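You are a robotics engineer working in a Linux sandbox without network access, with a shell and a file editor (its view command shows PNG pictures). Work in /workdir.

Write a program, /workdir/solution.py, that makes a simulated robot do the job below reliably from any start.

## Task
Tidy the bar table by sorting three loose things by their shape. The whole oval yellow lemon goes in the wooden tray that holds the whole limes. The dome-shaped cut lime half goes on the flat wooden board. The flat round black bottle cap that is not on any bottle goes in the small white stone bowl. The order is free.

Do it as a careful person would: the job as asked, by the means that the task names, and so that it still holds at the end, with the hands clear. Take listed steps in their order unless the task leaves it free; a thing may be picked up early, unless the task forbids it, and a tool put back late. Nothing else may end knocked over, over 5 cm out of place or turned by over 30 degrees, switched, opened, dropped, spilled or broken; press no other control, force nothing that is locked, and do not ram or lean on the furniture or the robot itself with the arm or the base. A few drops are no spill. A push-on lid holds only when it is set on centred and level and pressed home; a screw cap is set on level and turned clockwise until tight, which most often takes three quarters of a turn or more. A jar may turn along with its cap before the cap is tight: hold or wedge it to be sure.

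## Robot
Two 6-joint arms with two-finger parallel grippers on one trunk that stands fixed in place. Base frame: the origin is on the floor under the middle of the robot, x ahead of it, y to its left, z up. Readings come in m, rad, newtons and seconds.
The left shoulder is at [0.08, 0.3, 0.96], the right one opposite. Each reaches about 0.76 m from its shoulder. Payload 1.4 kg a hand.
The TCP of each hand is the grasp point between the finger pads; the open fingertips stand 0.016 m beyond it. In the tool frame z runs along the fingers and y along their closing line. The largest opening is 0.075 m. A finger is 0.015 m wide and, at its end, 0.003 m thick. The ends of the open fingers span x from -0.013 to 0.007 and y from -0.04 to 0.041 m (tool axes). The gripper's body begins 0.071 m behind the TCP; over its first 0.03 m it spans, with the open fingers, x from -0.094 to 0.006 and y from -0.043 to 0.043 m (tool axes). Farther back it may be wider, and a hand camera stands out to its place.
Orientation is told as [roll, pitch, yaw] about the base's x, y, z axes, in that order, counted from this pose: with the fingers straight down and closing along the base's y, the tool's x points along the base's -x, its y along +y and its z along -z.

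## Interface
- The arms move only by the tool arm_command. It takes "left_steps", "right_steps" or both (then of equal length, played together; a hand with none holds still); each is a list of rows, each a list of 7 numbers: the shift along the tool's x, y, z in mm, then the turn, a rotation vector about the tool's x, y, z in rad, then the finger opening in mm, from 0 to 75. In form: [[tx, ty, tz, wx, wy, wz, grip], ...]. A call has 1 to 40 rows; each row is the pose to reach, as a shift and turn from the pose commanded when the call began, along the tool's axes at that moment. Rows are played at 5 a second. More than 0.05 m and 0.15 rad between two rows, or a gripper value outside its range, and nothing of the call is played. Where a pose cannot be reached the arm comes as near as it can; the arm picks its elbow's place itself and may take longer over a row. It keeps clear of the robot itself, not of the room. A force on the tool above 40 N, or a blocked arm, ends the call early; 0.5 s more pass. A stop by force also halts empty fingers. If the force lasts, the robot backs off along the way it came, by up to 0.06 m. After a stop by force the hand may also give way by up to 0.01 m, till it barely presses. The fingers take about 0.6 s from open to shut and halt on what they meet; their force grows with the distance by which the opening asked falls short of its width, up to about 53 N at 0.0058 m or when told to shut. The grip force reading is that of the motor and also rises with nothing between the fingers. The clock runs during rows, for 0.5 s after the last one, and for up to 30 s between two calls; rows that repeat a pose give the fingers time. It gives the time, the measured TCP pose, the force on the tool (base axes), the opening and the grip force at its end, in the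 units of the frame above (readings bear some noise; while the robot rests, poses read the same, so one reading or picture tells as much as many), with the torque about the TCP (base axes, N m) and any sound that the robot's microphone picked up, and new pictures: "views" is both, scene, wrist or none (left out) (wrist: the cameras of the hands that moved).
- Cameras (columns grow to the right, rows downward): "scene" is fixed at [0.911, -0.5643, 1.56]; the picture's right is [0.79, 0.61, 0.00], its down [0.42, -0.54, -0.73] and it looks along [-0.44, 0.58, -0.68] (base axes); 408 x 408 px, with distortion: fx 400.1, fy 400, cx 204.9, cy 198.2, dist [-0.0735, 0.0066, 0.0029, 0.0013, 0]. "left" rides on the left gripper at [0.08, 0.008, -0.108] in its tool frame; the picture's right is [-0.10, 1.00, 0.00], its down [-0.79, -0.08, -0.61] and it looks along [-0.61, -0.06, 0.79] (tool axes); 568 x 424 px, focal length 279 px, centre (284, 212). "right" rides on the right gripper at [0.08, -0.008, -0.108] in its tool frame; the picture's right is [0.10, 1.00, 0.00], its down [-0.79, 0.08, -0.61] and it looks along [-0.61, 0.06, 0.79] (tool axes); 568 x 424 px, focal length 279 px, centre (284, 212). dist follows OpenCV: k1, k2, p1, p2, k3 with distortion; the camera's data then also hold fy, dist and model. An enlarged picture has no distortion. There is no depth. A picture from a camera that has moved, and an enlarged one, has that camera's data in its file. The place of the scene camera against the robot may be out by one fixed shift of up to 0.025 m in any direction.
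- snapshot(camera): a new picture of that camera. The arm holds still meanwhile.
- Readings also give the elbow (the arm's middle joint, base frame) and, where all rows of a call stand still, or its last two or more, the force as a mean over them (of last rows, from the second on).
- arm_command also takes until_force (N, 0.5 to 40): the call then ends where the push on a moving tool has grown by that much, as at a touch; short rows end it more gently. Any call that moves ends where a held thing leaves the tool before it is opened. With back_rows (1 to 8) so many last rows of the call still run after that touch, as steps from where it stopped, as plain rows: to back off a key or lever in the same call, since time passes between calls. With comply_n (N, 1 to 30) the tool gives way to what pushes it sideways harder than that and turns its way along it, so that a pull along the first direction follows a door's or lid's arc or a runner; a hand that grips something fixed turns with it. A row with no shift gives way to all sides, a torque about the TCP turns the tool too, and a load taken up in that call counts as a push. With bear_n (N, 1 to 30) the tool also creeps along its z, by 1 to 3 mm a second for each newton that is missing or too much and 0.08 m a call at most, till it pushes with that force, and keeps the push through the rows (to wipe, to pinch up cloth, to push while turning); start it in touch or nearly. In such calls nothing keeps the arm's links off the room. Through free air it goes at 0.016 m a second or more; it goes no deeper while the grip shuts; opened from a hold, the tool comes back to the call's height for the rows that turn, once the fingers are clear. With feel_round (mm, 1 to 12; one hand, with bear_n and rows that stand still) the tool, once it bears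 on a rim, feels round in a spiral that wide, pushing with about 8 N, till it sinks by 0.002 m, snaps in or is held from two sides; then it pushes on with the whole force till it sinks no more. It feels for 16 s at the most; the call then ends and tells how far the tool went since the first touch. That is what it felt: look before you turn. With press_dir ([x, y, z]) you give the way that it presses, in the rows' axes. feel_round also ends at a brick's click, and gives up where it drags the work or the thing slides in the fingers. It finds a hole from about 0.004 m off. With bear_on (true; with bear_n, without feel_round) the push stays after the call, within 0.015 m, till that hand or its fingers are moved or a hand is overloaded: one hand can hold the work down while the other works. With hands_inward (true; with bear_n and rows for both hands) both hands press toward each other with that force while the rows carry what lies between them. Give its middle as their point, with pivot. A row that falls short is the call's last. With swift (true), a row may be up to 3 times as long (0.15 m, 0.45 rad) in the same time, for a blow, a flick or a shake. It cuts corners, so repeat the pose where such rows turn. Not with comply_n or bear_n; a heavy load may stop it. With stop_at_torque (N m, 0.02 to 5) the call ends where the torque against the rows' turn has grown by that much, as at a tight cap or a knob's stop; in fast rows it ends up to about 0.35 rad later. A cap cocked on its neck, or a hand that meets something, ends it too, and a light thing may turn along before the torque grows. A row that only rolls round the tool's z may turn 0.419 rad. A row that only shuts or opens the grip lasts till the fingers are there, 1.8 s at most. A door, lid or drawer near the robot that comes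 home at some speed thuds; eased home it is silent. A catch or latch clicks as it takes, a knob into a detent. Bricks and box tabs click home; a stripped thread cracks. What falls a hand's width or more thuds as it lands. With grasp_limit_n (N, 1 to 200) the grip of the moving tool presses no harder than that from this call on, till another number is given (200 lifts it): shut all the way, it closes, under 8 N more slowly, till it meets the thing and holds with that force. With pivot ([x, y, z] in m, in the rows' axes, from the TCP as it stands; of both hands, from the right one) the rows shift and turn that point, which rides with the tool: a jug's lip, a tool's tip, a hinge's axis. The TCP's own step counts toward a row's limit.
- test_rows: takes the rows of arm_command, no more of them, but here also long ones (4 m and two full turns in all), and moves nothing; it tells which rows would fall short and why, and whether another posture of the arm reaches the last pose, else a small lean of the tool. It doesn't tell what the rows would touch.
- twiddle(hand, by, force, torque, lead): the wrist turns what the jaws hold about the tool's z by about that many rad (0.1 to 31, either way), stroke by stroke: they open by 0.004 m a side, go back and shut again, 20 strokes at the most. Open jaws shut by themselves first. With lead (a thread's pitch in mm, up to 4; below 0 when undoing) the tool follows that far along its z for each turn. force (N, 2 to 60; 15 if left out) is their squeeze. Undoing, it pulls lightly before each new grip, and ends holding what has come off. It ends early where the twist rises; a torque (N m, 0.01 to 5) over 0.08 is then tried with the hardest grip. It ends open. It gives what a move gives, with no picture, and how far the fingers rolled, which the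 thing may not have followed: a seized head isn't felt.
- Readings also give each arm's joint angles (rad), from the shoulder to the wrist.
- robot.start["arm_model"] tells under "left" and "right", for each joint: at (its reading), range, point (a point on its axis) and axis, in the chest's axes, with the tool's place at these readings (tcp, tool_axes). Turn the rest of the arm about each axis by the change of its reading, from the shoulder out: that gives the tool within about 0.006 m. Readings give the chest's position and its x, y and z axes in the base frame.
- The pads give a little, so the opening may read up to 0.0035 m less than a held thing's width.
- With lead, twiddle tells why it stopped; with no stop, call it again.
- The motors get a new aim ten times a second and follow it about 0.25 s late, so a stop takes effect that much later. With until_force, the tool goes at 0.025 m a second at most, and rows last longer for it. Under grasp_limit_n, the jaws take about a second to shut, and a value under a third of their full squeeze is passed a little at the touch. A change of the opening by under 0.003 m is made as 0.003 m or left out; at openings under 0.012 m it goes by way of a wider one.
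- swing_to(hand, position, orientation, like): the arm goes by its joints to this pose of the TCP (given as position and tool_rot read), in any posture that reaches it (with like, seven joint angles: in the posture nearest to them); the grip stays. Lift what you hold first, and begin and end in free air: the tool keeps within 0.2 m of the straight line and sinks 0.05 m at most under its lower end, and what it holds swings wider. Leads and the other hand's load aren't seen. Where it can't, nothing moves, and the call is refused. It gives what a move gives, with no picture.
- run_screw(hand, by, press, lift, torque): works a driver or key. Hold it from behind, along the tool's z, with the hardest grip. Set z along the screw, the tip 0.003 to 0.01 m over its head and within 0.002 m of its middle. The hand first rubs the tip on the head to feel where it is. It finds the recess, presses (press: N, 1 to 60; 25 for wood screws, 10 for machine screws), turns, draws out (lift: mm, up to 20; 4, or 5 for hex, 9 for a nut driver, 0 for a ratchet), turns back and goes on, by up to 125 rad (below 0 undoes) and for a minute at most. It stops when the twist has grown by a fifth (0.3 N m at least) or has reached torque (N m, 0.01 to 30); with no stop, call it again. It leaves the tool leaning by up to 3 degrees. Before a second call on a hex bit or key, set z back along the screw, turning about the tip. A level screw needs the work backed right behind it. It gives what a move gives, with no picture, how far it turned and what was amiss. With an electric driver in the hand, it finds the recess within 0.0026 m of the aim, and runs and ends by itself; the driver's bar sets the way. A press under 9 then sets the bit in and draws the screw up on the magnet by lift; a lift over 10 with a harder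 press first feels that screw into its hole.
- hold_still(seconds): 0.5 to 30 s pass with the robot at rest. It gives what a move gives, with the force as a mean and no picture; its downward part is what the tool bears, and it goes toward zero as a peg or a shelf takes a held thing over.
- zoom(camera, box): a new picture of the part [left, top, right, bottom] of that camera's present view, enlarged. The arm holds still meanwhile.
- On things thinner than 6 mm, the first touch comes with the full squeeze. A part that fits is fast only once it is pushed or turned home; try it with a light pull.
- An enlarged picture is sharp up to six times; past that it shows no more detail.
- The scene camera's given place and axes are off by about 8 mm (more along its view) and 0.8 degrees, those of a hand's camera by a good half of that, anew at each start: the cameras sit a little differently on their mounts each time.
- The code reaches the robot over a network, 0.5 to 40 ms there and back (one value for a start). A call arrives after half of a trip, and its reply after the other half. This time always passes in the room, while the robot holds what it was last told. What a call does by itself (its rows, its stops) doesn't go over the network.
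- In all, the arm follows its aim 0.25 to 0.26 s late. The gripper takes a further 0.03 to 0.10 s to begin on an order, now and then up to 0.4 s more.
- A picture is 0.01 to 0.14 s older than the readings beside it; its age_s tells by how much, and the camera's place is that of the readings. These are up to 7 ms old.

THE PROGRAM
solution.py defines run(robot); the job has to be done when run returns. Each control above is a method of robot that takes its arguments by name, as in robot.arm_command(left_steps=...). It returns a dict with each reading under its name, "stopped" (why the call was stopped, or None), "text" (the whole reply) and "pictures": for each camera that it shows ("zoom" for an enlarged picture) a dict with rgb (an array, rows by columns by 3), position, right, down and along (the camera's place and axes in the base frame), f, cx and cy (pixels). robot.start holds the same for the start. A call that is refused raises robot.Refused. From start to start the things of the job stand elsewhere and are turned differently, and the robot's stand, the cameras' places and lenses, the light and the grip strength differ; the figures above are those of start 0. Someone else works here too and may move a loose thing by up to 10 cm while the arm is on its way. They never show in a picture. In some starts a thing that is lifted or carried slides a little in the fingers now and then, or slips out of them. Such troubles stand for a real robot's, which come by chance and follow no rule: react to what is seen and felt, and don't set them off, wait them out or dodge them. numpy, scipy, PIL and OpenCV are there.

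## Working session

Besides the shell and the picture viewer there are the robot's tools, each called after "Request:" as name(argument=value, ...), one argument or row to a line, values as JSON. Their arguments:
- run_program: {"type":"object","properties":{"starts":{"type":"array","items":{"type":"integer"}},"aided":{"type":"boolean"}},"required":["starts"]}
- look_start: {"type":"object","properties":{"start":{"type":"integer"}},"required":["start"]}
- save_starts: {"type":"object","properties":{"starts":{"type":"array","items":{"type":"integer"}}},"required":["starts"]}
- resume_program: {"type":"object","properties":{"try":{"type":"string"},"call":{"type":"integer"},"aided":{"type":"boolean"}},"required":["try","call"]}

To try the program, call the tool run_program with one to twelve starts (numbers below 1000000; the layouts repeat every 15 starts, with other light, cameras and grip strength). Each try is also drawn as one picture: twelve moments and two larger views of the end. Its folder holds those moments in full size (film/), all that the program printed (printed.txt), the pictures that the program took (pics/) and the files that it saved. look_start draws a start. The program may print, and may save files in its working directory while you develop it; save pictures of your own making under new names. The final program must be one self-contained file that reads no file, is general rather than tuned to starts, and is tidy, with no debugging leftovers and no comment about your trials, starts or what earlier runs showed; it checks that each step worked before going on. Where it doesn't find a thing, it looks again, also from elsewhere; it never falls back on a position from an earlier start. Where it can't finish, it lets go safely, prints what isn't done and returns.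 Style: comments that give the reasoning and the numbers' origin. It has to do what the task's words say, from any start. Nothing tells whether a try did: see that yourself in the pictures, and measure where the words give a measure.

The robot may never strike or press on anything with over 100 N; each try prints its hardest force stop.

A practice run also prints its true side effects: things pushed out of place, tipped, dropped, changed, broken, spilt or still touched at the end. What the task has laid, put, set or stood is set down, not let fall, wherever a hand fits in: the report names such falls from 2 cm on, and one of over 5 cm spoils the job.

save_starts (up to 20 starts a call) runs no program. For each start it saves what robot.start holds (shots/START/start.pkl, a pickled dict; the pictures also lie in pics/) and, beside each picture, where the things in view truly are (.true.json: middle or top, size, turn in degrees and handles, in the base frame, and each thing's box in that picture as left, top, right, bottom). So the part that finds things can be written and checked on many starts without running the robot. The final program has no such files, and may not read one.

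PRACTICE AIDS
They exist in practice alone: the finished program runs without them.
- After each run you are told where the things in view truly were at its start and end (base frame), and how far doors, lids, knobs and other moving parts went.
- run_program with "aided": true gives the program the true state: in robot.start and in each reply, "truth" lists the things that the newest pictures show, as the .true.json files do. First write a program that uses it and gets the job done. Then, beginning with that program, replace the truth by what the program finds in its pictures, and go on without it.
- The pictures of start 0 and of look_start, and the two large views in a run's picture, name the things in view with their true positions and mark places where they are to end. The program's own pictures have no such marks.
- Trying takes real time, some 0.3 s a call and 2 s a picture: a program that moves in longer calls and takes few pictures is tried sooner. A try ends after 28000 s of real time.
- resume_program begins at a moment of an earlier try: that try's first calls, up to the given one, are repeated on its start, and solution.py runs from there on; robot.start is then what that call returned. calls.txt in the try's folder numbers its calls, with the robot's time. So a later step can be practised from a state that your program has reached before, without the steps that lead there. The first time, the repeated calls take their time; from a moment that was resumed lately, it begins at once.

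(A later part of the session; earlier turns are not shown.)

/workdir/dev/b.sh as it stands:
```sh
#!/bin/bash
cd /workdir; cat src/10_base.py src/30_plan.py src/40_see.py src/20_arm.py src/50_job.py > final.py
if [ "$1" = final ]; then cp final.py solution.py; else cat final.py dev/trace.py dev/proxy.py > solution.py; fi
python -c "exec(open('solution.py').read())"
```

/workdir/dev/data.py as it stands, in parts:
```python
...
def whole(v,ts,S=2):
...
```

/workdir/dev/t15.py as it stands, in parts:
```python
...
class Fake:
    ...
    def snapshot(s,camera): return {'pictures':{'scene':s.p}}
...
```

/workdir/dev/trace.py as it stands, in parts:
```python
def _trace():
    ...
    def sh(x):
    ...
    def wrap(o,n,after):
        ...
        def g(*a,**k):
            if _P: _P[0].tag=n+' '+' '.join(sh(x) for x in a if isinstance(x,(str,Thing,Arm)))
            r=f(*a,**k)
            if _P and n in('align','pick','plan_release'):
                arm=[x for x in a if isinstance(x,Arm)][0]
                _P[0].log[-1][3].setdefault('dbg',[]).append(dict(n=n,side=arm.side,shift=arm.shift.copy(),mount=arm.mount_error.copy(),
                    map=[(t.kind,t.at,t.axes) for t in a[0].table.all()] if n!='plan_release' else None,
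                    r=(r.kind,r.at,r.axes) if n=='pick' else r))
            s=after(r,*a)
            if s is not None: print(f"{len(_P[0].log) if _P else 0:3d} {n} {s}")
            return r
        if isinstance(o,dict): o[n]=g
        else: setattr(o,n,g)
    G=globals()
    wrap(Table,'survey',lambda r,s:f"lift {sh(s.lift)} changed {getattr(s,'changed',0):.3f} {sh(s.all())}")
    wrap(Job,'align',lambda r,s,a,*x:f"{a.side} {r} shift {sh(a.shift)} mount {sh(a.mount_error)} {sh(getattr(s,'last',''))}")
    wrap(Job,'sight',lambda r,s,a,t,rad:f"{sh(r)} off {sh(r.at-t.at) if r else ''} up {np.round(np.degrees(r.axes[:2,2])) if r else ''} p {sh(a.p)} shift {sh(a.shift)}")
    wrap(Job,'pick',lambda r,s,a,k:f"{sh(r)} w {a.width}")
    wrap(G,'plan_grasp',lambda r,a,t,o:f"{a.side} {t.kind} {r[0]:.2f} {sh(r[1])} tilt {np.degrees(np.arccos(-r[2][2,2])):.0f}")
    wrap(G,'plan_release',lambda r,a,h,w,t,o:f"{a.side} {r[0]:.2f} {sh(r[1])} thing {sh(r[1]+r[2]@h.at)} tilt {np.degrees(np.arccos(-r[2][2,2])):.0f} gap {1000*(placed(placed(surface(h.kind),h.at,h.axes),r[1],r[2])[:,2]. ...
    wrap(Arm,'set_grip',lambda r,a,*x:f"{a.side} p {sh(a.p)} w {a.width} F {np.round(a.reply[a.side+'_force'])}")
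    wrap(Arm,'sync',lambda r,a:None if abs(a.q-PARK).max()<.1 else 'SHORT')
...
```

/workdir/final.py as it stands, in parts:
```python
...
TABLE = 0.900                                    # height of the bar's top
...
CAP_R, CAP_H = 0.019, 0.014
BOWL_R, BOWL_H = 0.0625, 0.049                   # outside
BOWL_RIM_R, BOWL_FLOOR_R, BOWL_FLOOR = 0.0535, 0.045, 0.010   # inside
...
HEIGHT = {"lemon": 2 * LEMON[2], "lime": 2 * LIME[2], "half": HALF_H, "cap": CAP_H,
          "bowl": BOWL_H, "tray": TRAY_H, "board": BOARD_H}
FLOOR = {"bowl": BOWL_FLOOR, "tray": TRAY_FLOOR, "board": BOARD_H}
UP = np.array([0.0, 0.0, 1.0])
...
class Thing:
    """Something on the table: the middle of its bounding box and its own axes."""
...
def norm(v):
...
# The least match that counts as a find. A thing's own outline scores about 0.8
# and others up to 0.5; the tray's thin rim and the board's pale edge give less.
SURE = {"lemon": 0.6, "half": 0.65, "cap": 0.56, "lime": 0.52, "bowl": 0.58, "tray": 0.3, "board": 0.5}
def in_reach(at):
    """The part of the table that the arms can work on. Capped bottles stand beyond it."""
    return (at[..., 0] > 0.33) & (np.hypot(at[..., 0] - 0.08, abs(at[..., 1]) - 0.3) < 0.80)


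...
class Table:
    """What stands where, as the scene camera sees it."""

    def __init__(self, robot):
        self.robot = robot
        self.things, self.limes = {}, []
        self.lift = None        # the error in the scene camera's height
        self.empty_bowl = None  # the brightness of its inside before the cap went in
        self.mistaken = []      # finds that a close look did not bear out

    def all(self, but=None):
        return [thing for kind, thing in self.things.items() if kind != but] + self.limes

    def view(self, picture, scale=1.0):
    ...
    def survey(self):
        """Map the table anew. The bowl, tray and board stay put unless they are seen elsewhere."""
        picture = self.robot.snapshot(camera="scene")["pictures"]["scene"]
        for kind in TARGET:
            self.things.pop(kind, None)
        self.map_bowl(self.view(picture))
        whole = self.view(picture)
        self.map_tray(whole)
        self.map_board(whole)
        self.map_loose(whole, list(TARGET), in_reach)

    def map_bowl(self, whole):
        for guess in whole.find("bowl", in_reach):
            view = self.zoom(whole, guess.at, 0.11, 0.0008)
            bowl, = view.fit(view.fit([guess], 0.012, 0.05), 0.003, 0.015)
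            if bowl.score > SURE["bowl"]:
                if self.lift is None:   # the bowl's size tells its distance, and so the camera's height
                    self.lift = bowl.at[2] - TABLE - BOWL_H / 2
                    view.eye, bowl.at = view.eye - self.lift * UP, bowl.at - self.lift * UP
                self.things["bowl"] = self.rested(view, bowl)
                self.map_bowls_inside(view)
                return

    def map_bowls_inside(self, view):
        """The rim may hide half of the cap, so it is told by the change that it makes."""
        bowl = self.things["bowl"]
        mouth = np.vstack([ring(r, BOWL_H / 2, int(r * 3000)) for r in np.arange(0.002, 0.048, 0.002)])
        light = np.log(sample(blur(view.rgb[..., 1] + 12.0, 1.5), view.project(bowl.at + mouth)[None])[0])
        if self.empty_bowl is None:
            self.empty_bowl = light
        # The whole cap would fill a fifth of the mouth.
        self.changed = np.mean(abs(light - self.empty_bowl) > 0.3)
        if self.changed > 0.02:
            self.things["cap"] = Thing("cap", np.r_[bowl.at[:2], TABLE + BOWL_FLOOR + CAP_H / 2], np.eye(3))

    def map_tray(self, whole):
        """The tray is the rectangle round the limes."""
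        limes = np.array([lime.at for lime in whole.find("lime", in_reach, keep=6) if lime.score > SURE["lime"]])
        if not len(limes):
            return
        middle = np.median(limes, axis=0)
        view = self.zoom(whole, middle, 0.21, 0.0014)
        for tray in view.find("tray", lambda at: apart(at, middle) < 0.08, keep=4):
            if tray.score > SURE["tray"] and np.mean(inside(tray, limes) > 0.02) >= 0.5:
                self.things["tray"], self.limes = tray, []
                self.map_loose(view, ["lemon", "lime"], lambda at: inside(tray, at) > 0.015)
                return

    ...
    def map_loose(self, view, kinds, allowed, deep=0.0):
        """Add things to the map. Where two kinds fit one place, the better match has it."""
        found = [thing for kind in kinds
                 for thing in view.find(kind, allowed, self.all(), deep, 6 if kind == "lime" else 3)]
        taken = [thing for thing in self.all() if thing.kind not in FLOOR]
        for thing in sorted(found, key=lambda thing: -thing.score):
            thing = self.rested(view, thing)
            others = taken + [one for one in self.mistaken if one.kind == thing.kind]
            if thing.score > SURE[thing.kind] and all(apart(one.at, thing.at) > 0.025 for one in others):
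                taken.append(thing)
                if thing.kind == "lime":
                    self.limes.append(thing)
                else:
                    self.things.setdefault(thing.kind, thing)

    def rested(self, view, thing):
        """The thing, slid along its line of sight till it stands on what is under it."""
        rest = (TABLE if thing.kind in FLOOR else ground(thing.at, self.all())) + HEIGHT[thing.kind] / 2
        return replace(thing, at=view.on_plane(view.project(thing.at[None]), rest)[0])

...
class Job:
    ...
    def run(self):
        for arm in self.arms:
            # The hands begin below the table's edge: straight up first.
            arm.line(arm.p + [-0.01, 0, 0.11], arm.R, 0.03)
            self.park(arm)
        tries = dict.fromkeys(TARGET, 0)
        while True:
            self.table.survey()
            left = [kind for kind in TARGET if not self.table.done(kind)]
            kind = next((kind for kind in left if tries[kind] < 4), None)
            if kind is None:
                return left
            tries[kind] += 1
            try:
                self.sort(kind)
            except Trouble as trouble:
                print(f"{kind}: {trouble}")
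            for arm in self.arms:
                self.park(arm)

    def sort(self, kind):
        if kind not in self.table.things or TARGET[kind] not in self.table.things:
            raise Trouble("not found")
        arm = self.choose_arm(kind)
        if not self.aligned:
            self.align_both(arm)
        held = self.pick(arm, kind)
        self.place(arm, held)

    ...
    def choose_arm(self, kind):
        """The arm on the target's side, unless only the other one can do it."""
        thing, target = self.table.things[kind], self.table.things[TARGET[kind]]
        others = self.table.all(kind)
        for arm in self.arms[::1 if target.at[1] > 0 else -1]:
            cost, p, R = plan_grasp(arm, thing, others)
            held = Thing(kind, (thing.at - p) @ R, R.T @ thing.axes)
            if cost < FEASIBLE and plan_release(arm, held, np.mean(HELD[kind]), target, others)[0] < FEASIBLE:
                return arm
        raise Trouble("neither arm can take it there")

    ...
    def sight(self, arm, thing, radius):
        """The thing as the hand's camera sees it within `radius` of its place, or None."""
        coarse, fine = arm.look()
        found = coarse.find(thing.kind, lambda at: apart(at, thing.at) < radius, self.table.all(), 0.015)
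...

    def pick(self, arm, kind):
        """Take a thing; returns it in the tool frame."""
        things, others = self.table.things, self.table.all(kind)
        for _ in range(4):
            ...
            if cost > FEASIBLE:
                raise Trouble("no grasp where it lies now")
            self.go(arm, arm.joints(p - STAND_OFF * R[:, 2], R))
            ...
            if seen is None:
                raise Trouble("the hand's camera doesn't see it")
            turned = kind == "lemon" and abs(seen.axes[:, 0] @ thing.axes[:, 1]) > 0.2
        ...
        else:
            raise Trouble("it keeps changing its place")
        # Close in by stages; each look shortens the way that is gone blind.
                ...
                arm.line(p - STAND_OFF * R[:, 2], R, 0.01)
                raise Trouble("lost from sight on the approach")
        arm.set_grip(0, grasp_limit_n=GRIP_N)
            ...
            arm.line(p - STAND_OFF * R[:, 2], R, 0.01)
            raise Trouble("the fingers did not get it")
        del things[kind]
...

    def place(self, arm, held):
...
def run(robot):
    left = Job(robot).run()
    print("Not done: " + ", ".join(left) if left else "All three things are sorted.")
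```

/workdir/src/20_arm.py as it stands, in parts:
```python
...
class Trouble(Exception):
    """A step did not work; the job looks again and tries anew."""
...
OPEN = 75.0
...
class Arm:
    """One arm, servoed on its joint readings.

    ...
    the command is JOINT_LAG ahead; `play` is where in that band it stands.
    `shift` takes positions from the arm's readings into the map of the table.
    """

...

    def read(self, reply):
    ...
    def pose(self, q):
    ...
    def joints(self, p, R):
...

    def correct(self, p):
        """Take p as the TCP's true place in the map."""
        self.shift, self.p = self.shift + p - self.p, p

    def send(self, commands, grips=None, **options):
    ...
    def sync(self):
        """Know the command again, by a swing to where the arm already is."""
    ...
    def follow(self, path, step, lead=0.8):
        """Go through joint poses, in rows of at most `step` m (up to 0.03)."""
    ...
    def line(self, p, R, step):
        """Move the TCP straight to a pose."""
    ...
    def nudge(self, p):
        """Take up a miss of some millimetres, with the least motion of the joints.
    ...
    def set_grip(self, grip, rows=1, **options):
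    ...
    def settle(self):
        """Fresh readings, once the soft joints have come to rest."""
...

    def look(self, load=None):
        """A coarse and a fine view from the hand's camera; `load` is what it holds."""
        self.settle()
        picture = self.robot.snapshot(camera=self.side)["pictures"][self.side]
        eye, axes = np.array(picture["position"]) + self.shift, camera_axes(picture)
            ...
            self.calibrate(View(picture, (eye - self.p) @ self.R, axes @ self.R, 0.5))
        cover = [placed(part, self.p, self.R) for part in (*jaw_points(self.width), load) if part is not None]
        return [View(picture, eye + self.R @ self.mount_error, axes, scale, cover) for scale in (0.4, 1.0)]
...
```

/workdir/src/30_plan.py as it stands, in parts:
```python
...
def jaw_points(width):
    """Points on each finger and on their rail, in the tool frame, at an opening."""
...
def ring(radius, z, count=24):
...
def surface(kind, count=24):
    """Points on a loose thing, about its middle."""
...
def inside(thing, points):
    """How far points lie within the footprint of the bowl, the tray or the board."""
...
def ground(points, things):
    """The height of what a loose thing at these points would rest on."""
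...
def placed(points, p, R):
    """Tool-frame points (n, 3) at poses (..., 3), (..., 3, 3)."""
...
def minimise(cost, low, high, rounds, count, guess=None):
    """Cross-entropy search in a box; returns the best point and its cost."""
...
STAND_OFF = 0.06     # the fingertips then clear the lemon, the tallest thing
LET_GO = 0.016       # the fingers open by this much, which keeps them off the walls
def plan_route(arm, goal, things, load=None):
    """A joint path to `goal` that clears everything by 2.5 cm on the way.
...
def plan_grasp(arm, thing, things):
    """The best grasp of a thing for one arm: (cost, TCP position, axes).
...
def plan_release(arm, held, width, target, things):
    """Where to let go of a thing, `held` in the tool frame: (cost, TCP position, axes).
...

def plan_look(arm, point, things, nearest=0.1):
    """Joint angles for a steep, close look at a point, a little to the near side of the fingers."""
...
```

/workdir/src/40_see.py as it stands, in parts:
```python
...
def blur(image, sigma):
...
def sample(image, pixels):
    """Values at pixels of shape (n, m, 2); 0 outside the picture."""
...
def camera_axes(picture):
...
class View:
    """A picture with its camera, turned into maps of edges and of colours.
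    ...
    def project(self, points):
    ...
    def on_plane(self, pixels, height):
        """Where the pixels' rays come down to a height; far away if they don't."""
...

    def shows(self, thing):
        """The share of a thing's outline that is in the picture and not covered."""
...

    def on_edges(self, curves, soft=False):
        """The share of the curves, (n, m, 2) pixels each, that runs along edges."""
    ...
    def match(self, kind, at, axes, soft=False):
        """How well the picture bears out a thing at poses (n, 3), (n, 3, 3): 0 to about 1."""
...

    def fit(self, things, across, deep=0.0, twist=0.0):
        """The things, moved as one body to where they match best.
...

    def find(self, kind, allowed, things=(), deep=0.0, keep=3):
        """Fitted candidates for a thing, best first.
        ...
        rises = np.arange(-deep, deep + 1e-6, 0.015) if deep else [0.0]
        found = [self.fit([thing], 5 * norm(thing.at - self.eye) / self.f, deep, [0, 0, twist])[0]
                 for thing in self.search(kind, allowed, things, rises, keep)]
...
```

```bash
cd /workdir && python - <<'EOF'
s=open('src/30_plan.py').read()
s=s[:s.index('def plan_look')]
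open('src/30_plan.py','w').write(s)

s=open('src/40_see.py').read()
i=s.index('    def shows(self');j=s.index('    def on_edges')
s=s[:i]+s[j:]
i=s.index('    def fit(self');j=s.index('    def find(self')
s=s[:i]+'''    def fit(self, thing, across, deep=0.0, twist=0.0):
        """The thing, moved to where it matches best.

        The move is bounded `across` and `deep` along the line of sight, and by
        `twist` about the base's axes. Without `deep` it keeps its height.
        """
        ray = (thing.at - self.eye) / norm(thing.at - self.eye)
        sideways = np.cross(ray, UP) / norm(np.cross(ray, UP))
        frame = np.array([sideways, np.cross(sideways, ray), ray])
        if not deep:
            frame -= frame[:, 2:] * ray / ray[2]

        def moved(x):
            return thing.at + x[:, :3] @ frame, Rotation.from_rotvec(x[:, 3:]).as_matrix() @ thing.axes

        def cost(x, soft):
            # Of equal matches, the least turned: a round thing shows no turn about its axis.
            return 0.3 * norm(x[:, 3:])**2 - self.match(thing.kind, *moved(x), soft)

        span = np.r_[across, across, deep, np.broadcast_to(twist, 3)]
        rounds = 2 + int(np.count_nonzero(span))
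        x, _ = minimise(lambda x: cost(x, True), -span, span, rounds, 25 * rounds)
        x, _ = minimise(lambda x: cost(x, False), x - 0.4 * span, x + 0.4 * span, 2 * rounds, 80, guess=x)
        at, axes = moved(x[None])
        return Thing(thing.kind, at[0], axes[0], self.match(thing.kind, at, axes)[0])

'''+s[j:]
s=s.replace("self.fit([thing], 5 * norm(thing.at - self.eye) / self.f, deep, [0, 0, twist])[0]","self.fit(thing, 5 * norm(thing.at - self.eye) / self.f, deep, [0, 0, twist])")
open('src/40_see.py','w').write(s)

s=open('src/20_arm.py').read()
s=s.replace('''    def look(self, load=None):
        """A coarse and a fine view from the hand's camera; `load` is what it holds."""''','''    def look(self):
        """A coarse and a fine view from the hand's camera."""''')
s=s.replace("for part in (*jaw_points(self.width), load) if part is not None]","for part in jaw_points(self.width)]")
open('src/20_arm.py','w').write(s)
EOF
cat > src/50_job.py <<'EOF'
# ---------------------------------------------------------------------------
# The map of the table
# ---------------------------------------------------------------------------
TARGET = {"lemon": "tray", "half": "board", "cap": "bowl"}
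# The least match that counts as a find. A thing's own outline scores about 0.8
# and others up to 0.5; the tray's thin rim and the board's pale edge give less.
SURE = {"lemon": 0.6, "half": 0.65, "cap": 0.56, "lime": 0.52, "bowl": 0.58, "tray": 0.3, "board": 0.5}


def in_reach(at):
    """The part of the table that the arms can work on. Capped bottles stand beyond it."""
    return (at[..., 0] > 0.33) & (np.hypot(at[..., 0] - 0.08, abs(at[..., 1]) - 0.3) < 0.80)


def apart(a, b):
    return norm((a - b)[..., :2])


class Table:
    """What stands where, as the scene camera sees it.

    The map_ methods look for a thing in a `whole` view and measure it in the
    view that `closer(at, radius, pixel)` gives of its place.
    """

    def __init__(self, robot):
        self.robot = robot
        self.things, self.limes = {}, []
        self.scene = None       # the scene camera's whole view
        self.lift = None        # the error in its height
        self.empty_bowl = None  # the brightness of the bowl's inside before the cap went in
        self.unseen = []        # finds that a close look did not bear out

    def all(self, but=None):
        return [thing for kind, thing in self.things.items() if kind != but] + self.limes

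    def view(self, picture, scale=1.0):
        eye = np.array(picture["position"]) - (self.lift or 0.0) * UP
        return View(picture, eye, camera_axes(picture), scale)

    def zoom(self, at, radius, pixel):
        """The scene camera's view of a ball round `at`, with pixels about `pixel` m wide."""
        size, far = np.array(self.scene.free.shape[::-1]), norm(at - self.scene.eye)
        half = min(radius * self.scene.f / far, size.min() / 2)
        middle = self.scene.project(at).clip(half, size - half)
        box = np.r_[middle - half, middle + half].round().astype(int).tolist()
        picture = self.robot.zoom(camera="scene", box=box)["pictures"]["zoom"]
        return self.view(picture, min(far / pixel / picture["f"], 1.0))

    def survey(self):
        """Map the table anew. The bowl, tray and board stay put unless they are seen elsewhere."""
        self.scene = self.view(self.robot.snapshot(camera="scene")["pictures"]["scene"])
        for kind in TARGET:
            self.things.pop(kind, None)
        view, bowl = self.map_bowl(self.scene, self.zoom)
        if bowl:
            if self.lift is None:   # the bowl's size tells its distance, and so the camera's height
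                self.lift = bowl.at[2] - TABLE - BOWL_H / 2
                self.scene.eye = view.eye = view.eye - self.lift * UP
                self.things["bowl"] = replace(bowl, at=bowl.at - self.lift * UP)
            self.map_cap_in_bowl(view)
        self.map_tray(self.scene, self.zoom)
        self.map_board(self.scene, self.zoom)
        self.map_loose(self.scene, TARGET, in_reach)

    def complete(self, coarse, fine):
        """Add what is missing from the views of a hand's camera."""
        for kind, map_it in (("bowl", self.map_bowl), ("tray", self.map_tray), ("board", self.map_board)):
            if kind not in self.things:
                map_it(coarse, lambda at, radius, pixel: fine)
        self.map_loose(fine, TARGET, in_reach, 0.015)

    def map_bowl(self, whole, closer):
        for guess in whole.find("bowl", in_reach):
            view = closer(guess.at, 0.11, 0.0008)
            bowl = view.fit(view.fit(guess, 0.012, 0.05), 0.003, 0.015)
            if bowl.score > SURE["bowl"]:
                self.things["bowl"] = self.rested(view, bowl)
                return view, bowl
        return None, None

    def map_cap_in_bowl(self, view):
        """The rim may hide half of the cap, so it is told by the change that it makes."""
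        bowl = self.things["bowl"]
        mouth = np.vstack([ring(r, BOWL_H / 2, int(r * 3000)) for r in np.arange(0.002, 0.048, 0.002)])
        light = np.log(sample(blur(view.rgb[..., 1] + 12.0, 1.5), view.project(bowl.at + mouth)[None])[0] + 1)
        if self.empty_bowl is None:
            self.empty_bowl = light
        # The cap fills a fifth of the mouth; if its top glares like the stone, its side still fills a twentieth.
        self.changed = np.mean(abs(light - self.empty_bowl) > 0.3)
        if self.changed > 0.02:
            self.things["cap"] = Thing("cap", np.r_[bowl.at[:2], TABLE + BOWL_FLOOR + CAP_H / 2], np.eye(3))

    def map_tray(self, whole, closer):
        """The tray is the rectangle round the limes."""
        limes = np.array([lime.at for lime in whole.find("lime", in_reach, keep=6) if lime.score > SURE["lime"]])
        if not len(limes):
            return
        middle = np.median(limes, axis=0)
        view = closer(middle, 0.21, 0.0014)
        for tray in view.find("tray", lambda at: apart(at, middle) < 0.08, keep=4):
            if tray.score > SURE["tray"] and np.mean(inside(tray, limes) > 0.02) >= 0.5:
                self.things["tray"], self.limes = tray, []
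                self.map_loose(view, ["lemon", "lime"], lambda at: inside(tray, at) > 0.015)
                return

    def map_board(self, whole, closer):
        others = [thing for thing in self.all("board") if thing.kind in FLOOR]

        def allowed(at):    # it lies wholly on the table, beside the bowl and the tray
            return in_reach(at) & (at[:, 0] > 0.44) & np.all([inside(one, at) < -0.08 for one in others], axis=0)

        for guess in whole.find("board", allowed, keep=4):
            view = closer(guess.at, 0.21, 0.0014)
            board = view.fit(guess, 0.015, 0.015, [0, 0, 0.06])
            if board.score > SURE["board"]:
                board = self.things["board"] = self.rested(view, board)
                self.map_loose(view, ["half"], lambda at: inside(board, at) > 0.015)
                return

    def map_loose(self, view, kinds, allowed, deep=0.0):
        """Add things to the map. Where two kinds fit one place, the better match has it."""
        found = [self.rested(view, thing) for kind in kinds
                 for thing in view.find(kind, allowed, self.all(), deep, 6 if kind == "lime" else 3)]
        taken = [thing for thing in self.all() if thing.kind not in FLOOR]
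        for thing in sorted(found, key=lambda thing: -thing.score):
            refuted = sum(one.kind == thing.kind and apart(one.at, thing.at) < 0.02 for one in self.unseen) > 1
            if thing.score > SURE[thing.kind] and not refuted and all(apart(one.at, thing.at) > 0.025 for one in taken):
                taken.append(thing)
                if thing.kind == "lime":
                    self.limes.append(thing)
                else:
                    self.things.setdefault(thing.kind, thing)

    def confirm(self, seen, doubt):
        """The scene camera's place for what a hand has just seen, or None if the hand hides it."""
        view = self.zoom(seen.at, 0.05 + doubt, 0.001)
        found = view.find(seen.kind, lambda at: apart(at, seen.at) < doubt, self.all(), keep=2)
        return found[0] if found and found[0].score > SURE[seen.kind] + 0.1 else None

    def rested(self, view, thing):
        """The thing, slid along its line of sight till it stands on what is under it."""
        rest = (TABLE if thing.kind in FLOOR else ground(thing.at, self.all())) + HEIGHT[thing.kind] / 2
        return replace(thing, at=view.on_plane(view.project(thing.at[None]), rest)[0])

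    def knows(self, kind):
        return kind in self.things and TARGET[kind] in self.things

    def done(self, kind):
        return self.knows(kind) and inside(self.things[TARGET[kind]], self.things[kind].at) > 0.02


# ---------------------------------------------------------------------------
# The job
# ---------------------------------------------------------------------------
PARK = np.array([-1.2, -0.1, 1.85, 1.3, np.pi / 2, 0.0])    # swung aside, out of the scene camera's way
LOOKOUT = np.array([0.0, 0.16, 1.29, 1.3, np.pi / 2, 0.0])  # the camera 0.25 m over the table's near edge
GRIP_N = 15         # ample for a 0.1 kg lemon, and well short of crushing the thin cap
# The opening when the fingers hold a thing across its middle; the pads give by up to 3.5 mm.
HELD = {"lemon": (0.048, 0.066), "half": (0.046, 0.061), "cap": (0.033, 0.041)}
FEASIBLE = 1.0      # a plan's cost; this much means a clash or a miss of about 1 cm
TRIES = 5


class Job:
    def __init__(self, robot):
        self.robot, self.table = robot, Table(robot)
        self.arms = [Arm(robot, side) for side in ("left", "right")]
        self.aligned = False    # whether the arms' readings are tied to the map yet

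    def run(self):
        """Sort till a fresh picture shows all three in place; returns those that aren't."""
        for arm in self.arms:
            with suppress(Trouble):     # the hands begin below the table's edge: straight up first
                arm.line(arm.p + [-0.01, 0, 0.11], arm.R, 0.03)
        tries = dict.fromkeys(TARGET, 0)
        while True:
            for arm in self.arms:
                self.park(arm)
            self.table.survey()
            left = [kind for kind in TARGET if not self.table.done(kind)]
            untried = [kind for kind in left if tries[kind] < TRIES]
            if not untried:
                return left
            # What the scene camera sees goes first, since it ties the arms to the map.
            kind = min(untried, key=lambda kind: (not self.table.knows(kind), tries[kind]))
            tries[kind] += 1
            try:
                self.sort(kind)
            except Trouble as trouble:
                print(f"{kind}: {trouble}")

    def sort(self, kind):
        if not self.table.knows(kind):
            self.search(kind)
            if self.table.done(kind):
                return
        arm = self.choose_arm(kind)
        held = self.pick(arm, kind)
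        origin, target = arm.q, self.table.things[TARGET[kind]]
        for _ in range(2):
            try:
                cost, p, R = plan_release(arm, held, arm.width, target, self.table.all())
                if cost > 1.5 * FEASIBLE:
                    break
                return self.set_down(arm, held, p, R)
            except Trouble as trouble:
                print(f"{kind}: {trouble}")
                if not self.holds(arm, kind):
                    return
        self.set_down(arm, held, *arm.pose(origin))
        raise Trouble("put back where it lay")

    def go(self, arm, goal):
        arm.follow(plan_route(arm, goal, self.table.all()), 0.03)

    def park(self, arm):
        for _ in range(3):
            if abs(arm.q - PARK).max() > 0.1:
                with suppress(Trouble):
                    self.go(arm, PARK)
                    arm.sync()
        if arm.grip < OPEN:
            with suppress(Trouble):
                arm.set_grip(OPEN)

    def search(self, kind):
        """Look over the table with the hands' cameras."""
        for arm in self.arms:
            for heading in (-0.3, 0.3, 0.9):
                self.go(arm, np.r_[heading, LOOKOUT[1:]])
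                self.table.complete(*arm.look())
                if self.table.knows(kind):
                    break
            self.park(arm)
            if self.table.knows(kind):
                return
        raise Trouble("not found")

    def choose_arm(self, kind):
        """The arm on the target's side, unless only the other one can do it."""
        thing, target = self.table.things[kind], self.table.things[TARGET[kind]]
        others = self.table.all(kind)
        for arm in self.arms[::1 if target.at[1] > 0 else -1]:
            cost, p, R = plan_grasp(arm, thing, others)
            held = Thing(kind, (thing.at - p) @ R, R.T @ thing.axes)
            if cost < FEASIBLE and plan_release(arm, held, np.mean(HELD[kind]), target, others)[0] < FEASIBLE:
                return arm
        raise Trouble("neither arm can take it there")

    def sight(self, arm, thing, radius):
        """The thing as the hand's camera sees it within `radius` of its place, or None."""
        coarse, fine = arm.look()
        found = coarse.find(thing.kind, lambda at: apart(at, thing.at) < radius, self.table.all(), 0.015)
        twist = np.array([0, 0, 0.15] if thing.kind == "lemon" else [0.25, 0.25, 0])
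        found = [fine.fit(coarse.fit(one, 0.004, 0.015, twist), 0.002, 0.006, twist / 3) for one in found[:2]]
        others = [one for one in self.table.all(thing.kind) if one.kind not in FLOOR]
        found = [one for one in found if one.score > SURE[thing.kind]
                 and all(apart(one.at, other.at) > 0.03 for other in others)]
        return max(found, key=lambda one: one.score, default=None)

    def approach(self, arm, kind):
        """Bring the open hand over a thing, wherever it lies by now; returns the grasp's pose."""
        things, others = self.table.things, self.table.all(kind)
        for _ in range(6):
            thing = things[kind]
            cost, p, R = plan_grasp(arm, thing, others)
            if cost > FEASIBLE:
                raise Trouble("no grasp where it lies now")
            # The scene camera may be 35 mm off; till that is known, the shoulder keeps the hand 25 mm higher.
            doubt, higher = (0.022, 0.0) if self.aligned else (0.05, 0.06)
            self.go(arm, arm.joints(p - STAND_OFF * R[:, 2], R) - higher * np.eye(6)[1])
            seen = self.sight(arm, thing, 0.15)
            if seen is None:
                self.table.unseen.append(thing)
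                raise Trouble("the hand's camera doesn't see it")
            # A miss is the arm's error or a move of the thing. The scene camera tells which; else its size does.
            now = self.table.confirm(seen, doubt) or (thing if apart(seen.at, thing.at) < doubt else seen)
            at = np.r_[now.at[:2], ground(now.at, others) + HEIGHT[kind] / 2]
            things[kind] = replace(thing, at=at, axes=seen.axes if kind == "lemon" else thing.axes)
            for one in [arm] if self.aligned else self.arms:
                one.correct(at - seen.at)
            self.aligned = True
            askew = abs(things[kind].axes[:, 0] @ thing.axes[:, 1])
            if norm(seen.at - thing.at) < 0.01 and askew < 0.15 and not higher:
                return p + at - thing.at, R
        raise Trouble("it keeps changing its place")

    def pick(self, arm, kind):
        """Take a thing; returns it in the tool frame."""
        p, R = self.approach(arm, kind)
        thing = self.table.things[kind]
        # Close in by stages; each look shortens the way that is gone blind.
        for stage in range(5):
            if stage < 2:
                arm.line(p - (0.025, 0)[stage] * R[:, 2], R, (0.01, 0.006)[stage])
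            elif norm(arm.p - p) > 0.003:
                arm.nudge(p)
            else:
                break
            seen = self.sight(arm, thing, 0.02)
            if seen is None:
                arm.line(p - STAND_OFF * R[:, 2], R, 0.01)
                raise Trouble("lost from sight on the approach")
            arm.correct(thing.at - seen.at)
        arm.set_grip(0, grasp_limit_n=GRIP_N)
        if not self.holds(arm, kind):
            arm.set_grip(OPEN, 4)
            arm.line(p - STAND_OFF * R[:, 2], R, 0.01)
            raise Trouble("the fingers did not get it")
        del self.table.things[kind]
        # Closing centres it between the pads.
        return Thing(kind, (thing.at - arm.p) @ arm.R * [1, 0, 1], arm.R.T @ thing.axes)

    @staticmethod
    def holds(arm, kind):
        arm.settle()
        return arm.grip == 0 and HELD[kind][0] < arm.width < HELD[kind][1]

    def set_down(self, arm, held, p, R):
        load = placed(surface(held.kind, 12), held.at, held.axes)
        path = plan_route(arm, arm.joints(p, R), self.table.all(), load)
        arm.follow(path[:-1], 0.015)
        arm.settle()
        arm.follow(path[-1:], 0.006)
        if not self.holds(arm, held.kind):
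            raise Trouble("lost on the way")
        if norm(arm.p - p) > 0.004:
            arm.nudge(p)
        arm.set_grip(min((arm.width + LET_GO) * 1000, OPEN), 4)
        self.table.things[held.kind] = Thing(held.kind, arm.p + arm.R @ held.at, arm.R @ held.axes)
        arm.line(arm.p - 0.04 * arm.R[:, 2], arm.R, 0.008)


def run(robot):
    left = Job(robot).run()
    print("Not done: " + ", ".join(left) if left else "All three things are sorted.")


EOF
python - <<'EOF'
s=open('/workdir/src/20_arm.py').read()
s=s.replace('''    def correct(self, p):
        """Take p as the TCP's true place in the map."""
        self.shift, self.p = self.shift + p - self.p, p
''','''    def correct(self, error):
        """The TCP is truly this much farther along in the map."""
        self.shift, self.p = self.shift + error, self.p + error
''')
open('/workdir/src/20_arm.py','w').write(s)
s=open('/workdir/dev/trace.py').read()
i=s.index("    wrap(Job,'align'");j=s.index("    wrap(Job,'sight'")
s=s[:i]+'''    wrap(Table,'confirm',lambda r,s,t,d:f"{sh(r)} off {sh(r.at-t.at) if r else ''}")
    wrap(Table,'complete',lambda r,s,*x:f"{sh(s.all())}")
'''+s[j:]
s=s.replace("n in('align','pick','plan_release')","n in('pick','plan_release')")
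open('/workdir/dev/trace.py','w').write(s)
EOF
dev/b.sh && python dev/t15.py | head -4
```

```text
4 lift 3 bo94/2 tr54/1 bo101/2 ha103/2 le84/6 ca83/2 li95/1 li89/1 li85/2 li76/2 z3 2.0s
4 lift 3 bo94 tr53 bo102 le92+ ha107+ ca83 li96 li87 li85 li76 z3 2.3s
1 lift 7 bo97/4 tr53/8 bo110/4 ha97/5 le92/2 ca85/5 li100/4 li94/4 li93/5 li93/4 z3 2.0s
1 lift 7 bo102 tr52 bo108 ca0+ le98+ ha89+ li101 li99 li98 li95 z3 2.0s
```

Request:
run_program(
  starts=[32],
  aided=true,
)

```text
start 32: the program ran to its end; ended at 174 s after 108 calls; force stops 0; side effects: none; picture: runs/014_start32/film.png
truly, at the start (base frame, m): lemon middle [0.496, -0.067, 0.928], turned 3.0 degrees; wooden fruit tray middle [0.574, -0.225, 0.917], turned -165.0 degrees; lime half middle [0.494, 0.131, 0.913], turned -44.0 degrees; wooden board middle [0.71, 0.2, 0.911], turned 0.0 degrees; whiskey cap middle [0.59, 0.005, 0.907], turned -70.0 degrees; white mortar middle [0.735, 0.011, 0.925], turned -164.0 degrees; lime middle [0.583, -0.264, 0.929], turned 103.0 degrees; lime middle [0.566, -0.191, 0.929], turned 113.0 degrees; lime middle [0.651, -0.248, 0.929], turned 103.0 degrees; lime middle [0.634, -0.175, 0.929], turned 113.0 degrees
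truly, at the end (base frame, m): lemon middle [0.506, -0.241, 0.934], turned -2.0 degrees; wooden fruit tray middle [0.574, -0.225, 0.917], turned -165.0 degrees; lime half middle [0.638, 0.208, 0.935], turned -40.0 degrees; wooden board middle [0.71, 0.2, 0.911], turned 0.0 degrees; whiskey cap middle [0.721, 0.004, 0.919], turned -77.0 degrees; white mortar middle [0.734, 0.01, 0.925], turned -164.0 degrees
```

```bash
cd /workdir && cut -c1-170 runs/014_start32/out.txt; python dev/r6.py '014*'
```

```text
 11 survey lift 0.022 changed 0.000 [bowl[729  -9 924]@0.98 tray[ 566 -235  917]@0.59 board[705 178 911]@0.88 half[492 113 913]@1.05 lemon[494 -84 928]@0.95 cap[586 -13 9
 11 plan_grasp right lemon 0.02 [490 -84 932] tilt 15
 11 plan_release right 0.01 [ 504 -257  939] thing [ 507 -257  935] tilt 12 gap 1
 11 plan_grasp right lemon 0.02 [490 -84 932] tilt 15
 14 sight lemon[494 -75 929]@0.86 off [ 0 10  1] up [0. 0.] p [ 471  -90 1016] shift [0 0 0]
 15 confirm None off 
 15 plan_grasp right lemon 0.02 [490 -84 932] tilt 15
 18 sight lemon[495 -82 928]@0.84 off [1 2 0] up [0. 0.] p [475 -88 992] shift [  0 -10  -1]
 19 confirm None off 
 22 sight lemon[495 -84 929]@0.75 off [1 0 1] up [0. 0.] p [486 -85 956] shift [ -1 -11  -1]
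 25 sight lemon[498 -82 921]@0.74 off [ 4  2 -7] up [0. 0.] p [491 -84 936] shift [ -2 -12  -2]
 28 sight lemon[493 -84 930]@0.74 off [-1  0  2] up [0. 0.] p [489 -84 939] shift [ -6 -13   5]
 31 sight lemon[494 -84 929]@0.72 off [0 0 1] up [0. 0.] p [490 -84 931] shift [ -5 -13   3]
 32 set_grip right p [490 -84 930] w 0.0553 F [1. 1. 1.]
 33 pick lemon[-3  0  3]@0.00 w 0.0553
 33 plan_release right 0.01 [ 503 -256  938] thing [ 507 -256  935] tilt 13 gap 1
 39 set_grip right p [ 500 -256  939] w 0.0713 F [-1. -0. -0.]
 43 set_grip right p [ 138 -522  999] w 0.075 F [-1. -0. -0.]
 47 survey lift 0.022 changed 0.000 [bowl[729  -9 925]@0.98 tray[ 566 -235  917]@0.59 board[705 178 911]@0.88 lemon[ 504 -257  934]@0.98 half[491 113 913]@1.05 cap[586 -1
 47 plan_grasp left half 0.00 [488 114 922] tilt 26
 47 plan_release left 0.12 [634 194 944] thing [639 193 936] tilt 35 gap 1
 47 plan_grasp left half 0.00 [488 114 922] tilt 26
 50 sight half[504 199 916]@1.07 off [12 86  3] up [-2.  2.] p [464 124 976] shift [  0 -10  -1]
 51 confirm None off 
 51 plan_grasp left half 0.00 [500 199 922] tilt 26
 54 sight half[505 204 915]@1.03 off [1 5 2] up [-2.  2.] p [474 208 976] shift [  0 -10  -4]
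 55 confirm None off 
 58 sight half[503 199 911]@1.01 off [ 0  1 -2] up [-3.  1.] p [489 200 945] shift [ -1 -14  -6]
 61 sight half[503 199 913]@1.05 off [-1  1  0] up [-3.  2.] p [500 199 924] shift [  0 -15  -4]
 62 set_grip left p [501 199 923] w 0.0533 F [ 0. -0.  1.]
 63 pick half[ 2  0 10]@0.00 w 0.0533
 63 plan_release left 0.12 [635 194 945] thing [639 194 936] tilt 35 gap 1
 69 set_grip left p [636 194 945] w 0.0696 F [-5.  1. -1.]
 73 set_grip left p [141 491 991] w 0.0746 F [ 1. -0.  0.]
 77 survey lift 0.022 changed 0.000 [bowl[729  -9 924]@0.98 tray[ 566 -235  917]@0.59 board[705 178 911]@0.89 lemon[ 504 -257  934]@0.98 half[635 188 935]@0.92 cap[586 -1
 77 plan_grasp right cap 0.02 [579 -18 919] tilt 40
 77 plan_release right 0.43 [701 -20 956] thing [713 -15 949] tilt 66 gap 24
 77 plan_grasp right cap 0.02 [579 -18 919] tilt 40
 80 sight cap[588 -11 903]@0.98 off [ 3  2 -4] up [0. 3.] p [548 -39 966] shift [ -4 -13   2]
 81 confirm None off 
 84 sight cap[585 -12 909]@0.98 off [-1  1  2] up [1. 3.] p [565 -28 937] shift [ -7 -16   6]
 87 sight cap[586 -12 904]@0.78 off [ 0  1 -3] up [11.  9.] p [577 -19 920] shift [ -6 -17   4]
 90 sight cap[586 -14 907]@0.82 off [ 0 -1  0] up [10. 10.] p [581 -18 924] shift [ -6 -18   7]
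 93 sight cap[586 -13 907]@0.79 off [0 0 0] up [10.  9.] p [580 -17 922] shift [ -6 -17   7]
 94 set_grip right p [580 -17 921] w 0.037 F [3. 2. 2.]
 95 pick cap[ 4  0 15]@0.00 w 0.037
 95 plan_release right 0.40 [702 -21 956] thing [713 -16 946] tilt 66 gap 22
101 set_grip right p [702 -20 955] w 0.0529 F [4. 1. 2.]
105 set_grip right p [ 136 -527 1003] w 0.0749 F [-0.  1.  0.]
109 survey lift 0.022 changed 0.147 [bowl[728  -9 924]@1.01 tray[ 566 -235  917]@0.60 board[705 178 911]@0.89 cap[728  -9 917]@0.00 lemon[ 504 -257  934]@0.97 half[635 18
All three things are sorted.
start32   lemon r cost 0.01 true-believed grasp [-6  7  0]     release [-4  5  1]     servo [-3  0  1]     drop 2   roll 2   tilt 3 F [-2.  1. -1.]
start32   half  l cost 0.12 true-believed grasp [-8 -5  0]     release [-9 -6 -4]     servo [ 1 -1  5]     drop 1   roll 2   tilt 10 F [ 2. -1.  2.]
start32   cap   r cost 0.40 true-believed grasp [-1 -1 -1]     release [-5 -4  2]     servo [ 0  0 -1]     drop 29  roll 8   tilt 26 F [2. 0. 1.]
lemon mean [-4.  5.  1. -3. -0.  1. -7.  5.  1.] sd [0. 0. 0. 0. 0. 0. 0. 0. 0.]
half mean [-9. -6. -4.  1. -1.  5. -8. -7.  0.] sd [0. 0. 0. 0. 0. 0. 0. 0. 0.]
cap mean [-5. -4.  2. -0.  0. -1. -5. -4.  1.] sd [0. 0. 0. 0. 0. 0. 0. 0. 0.]
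```

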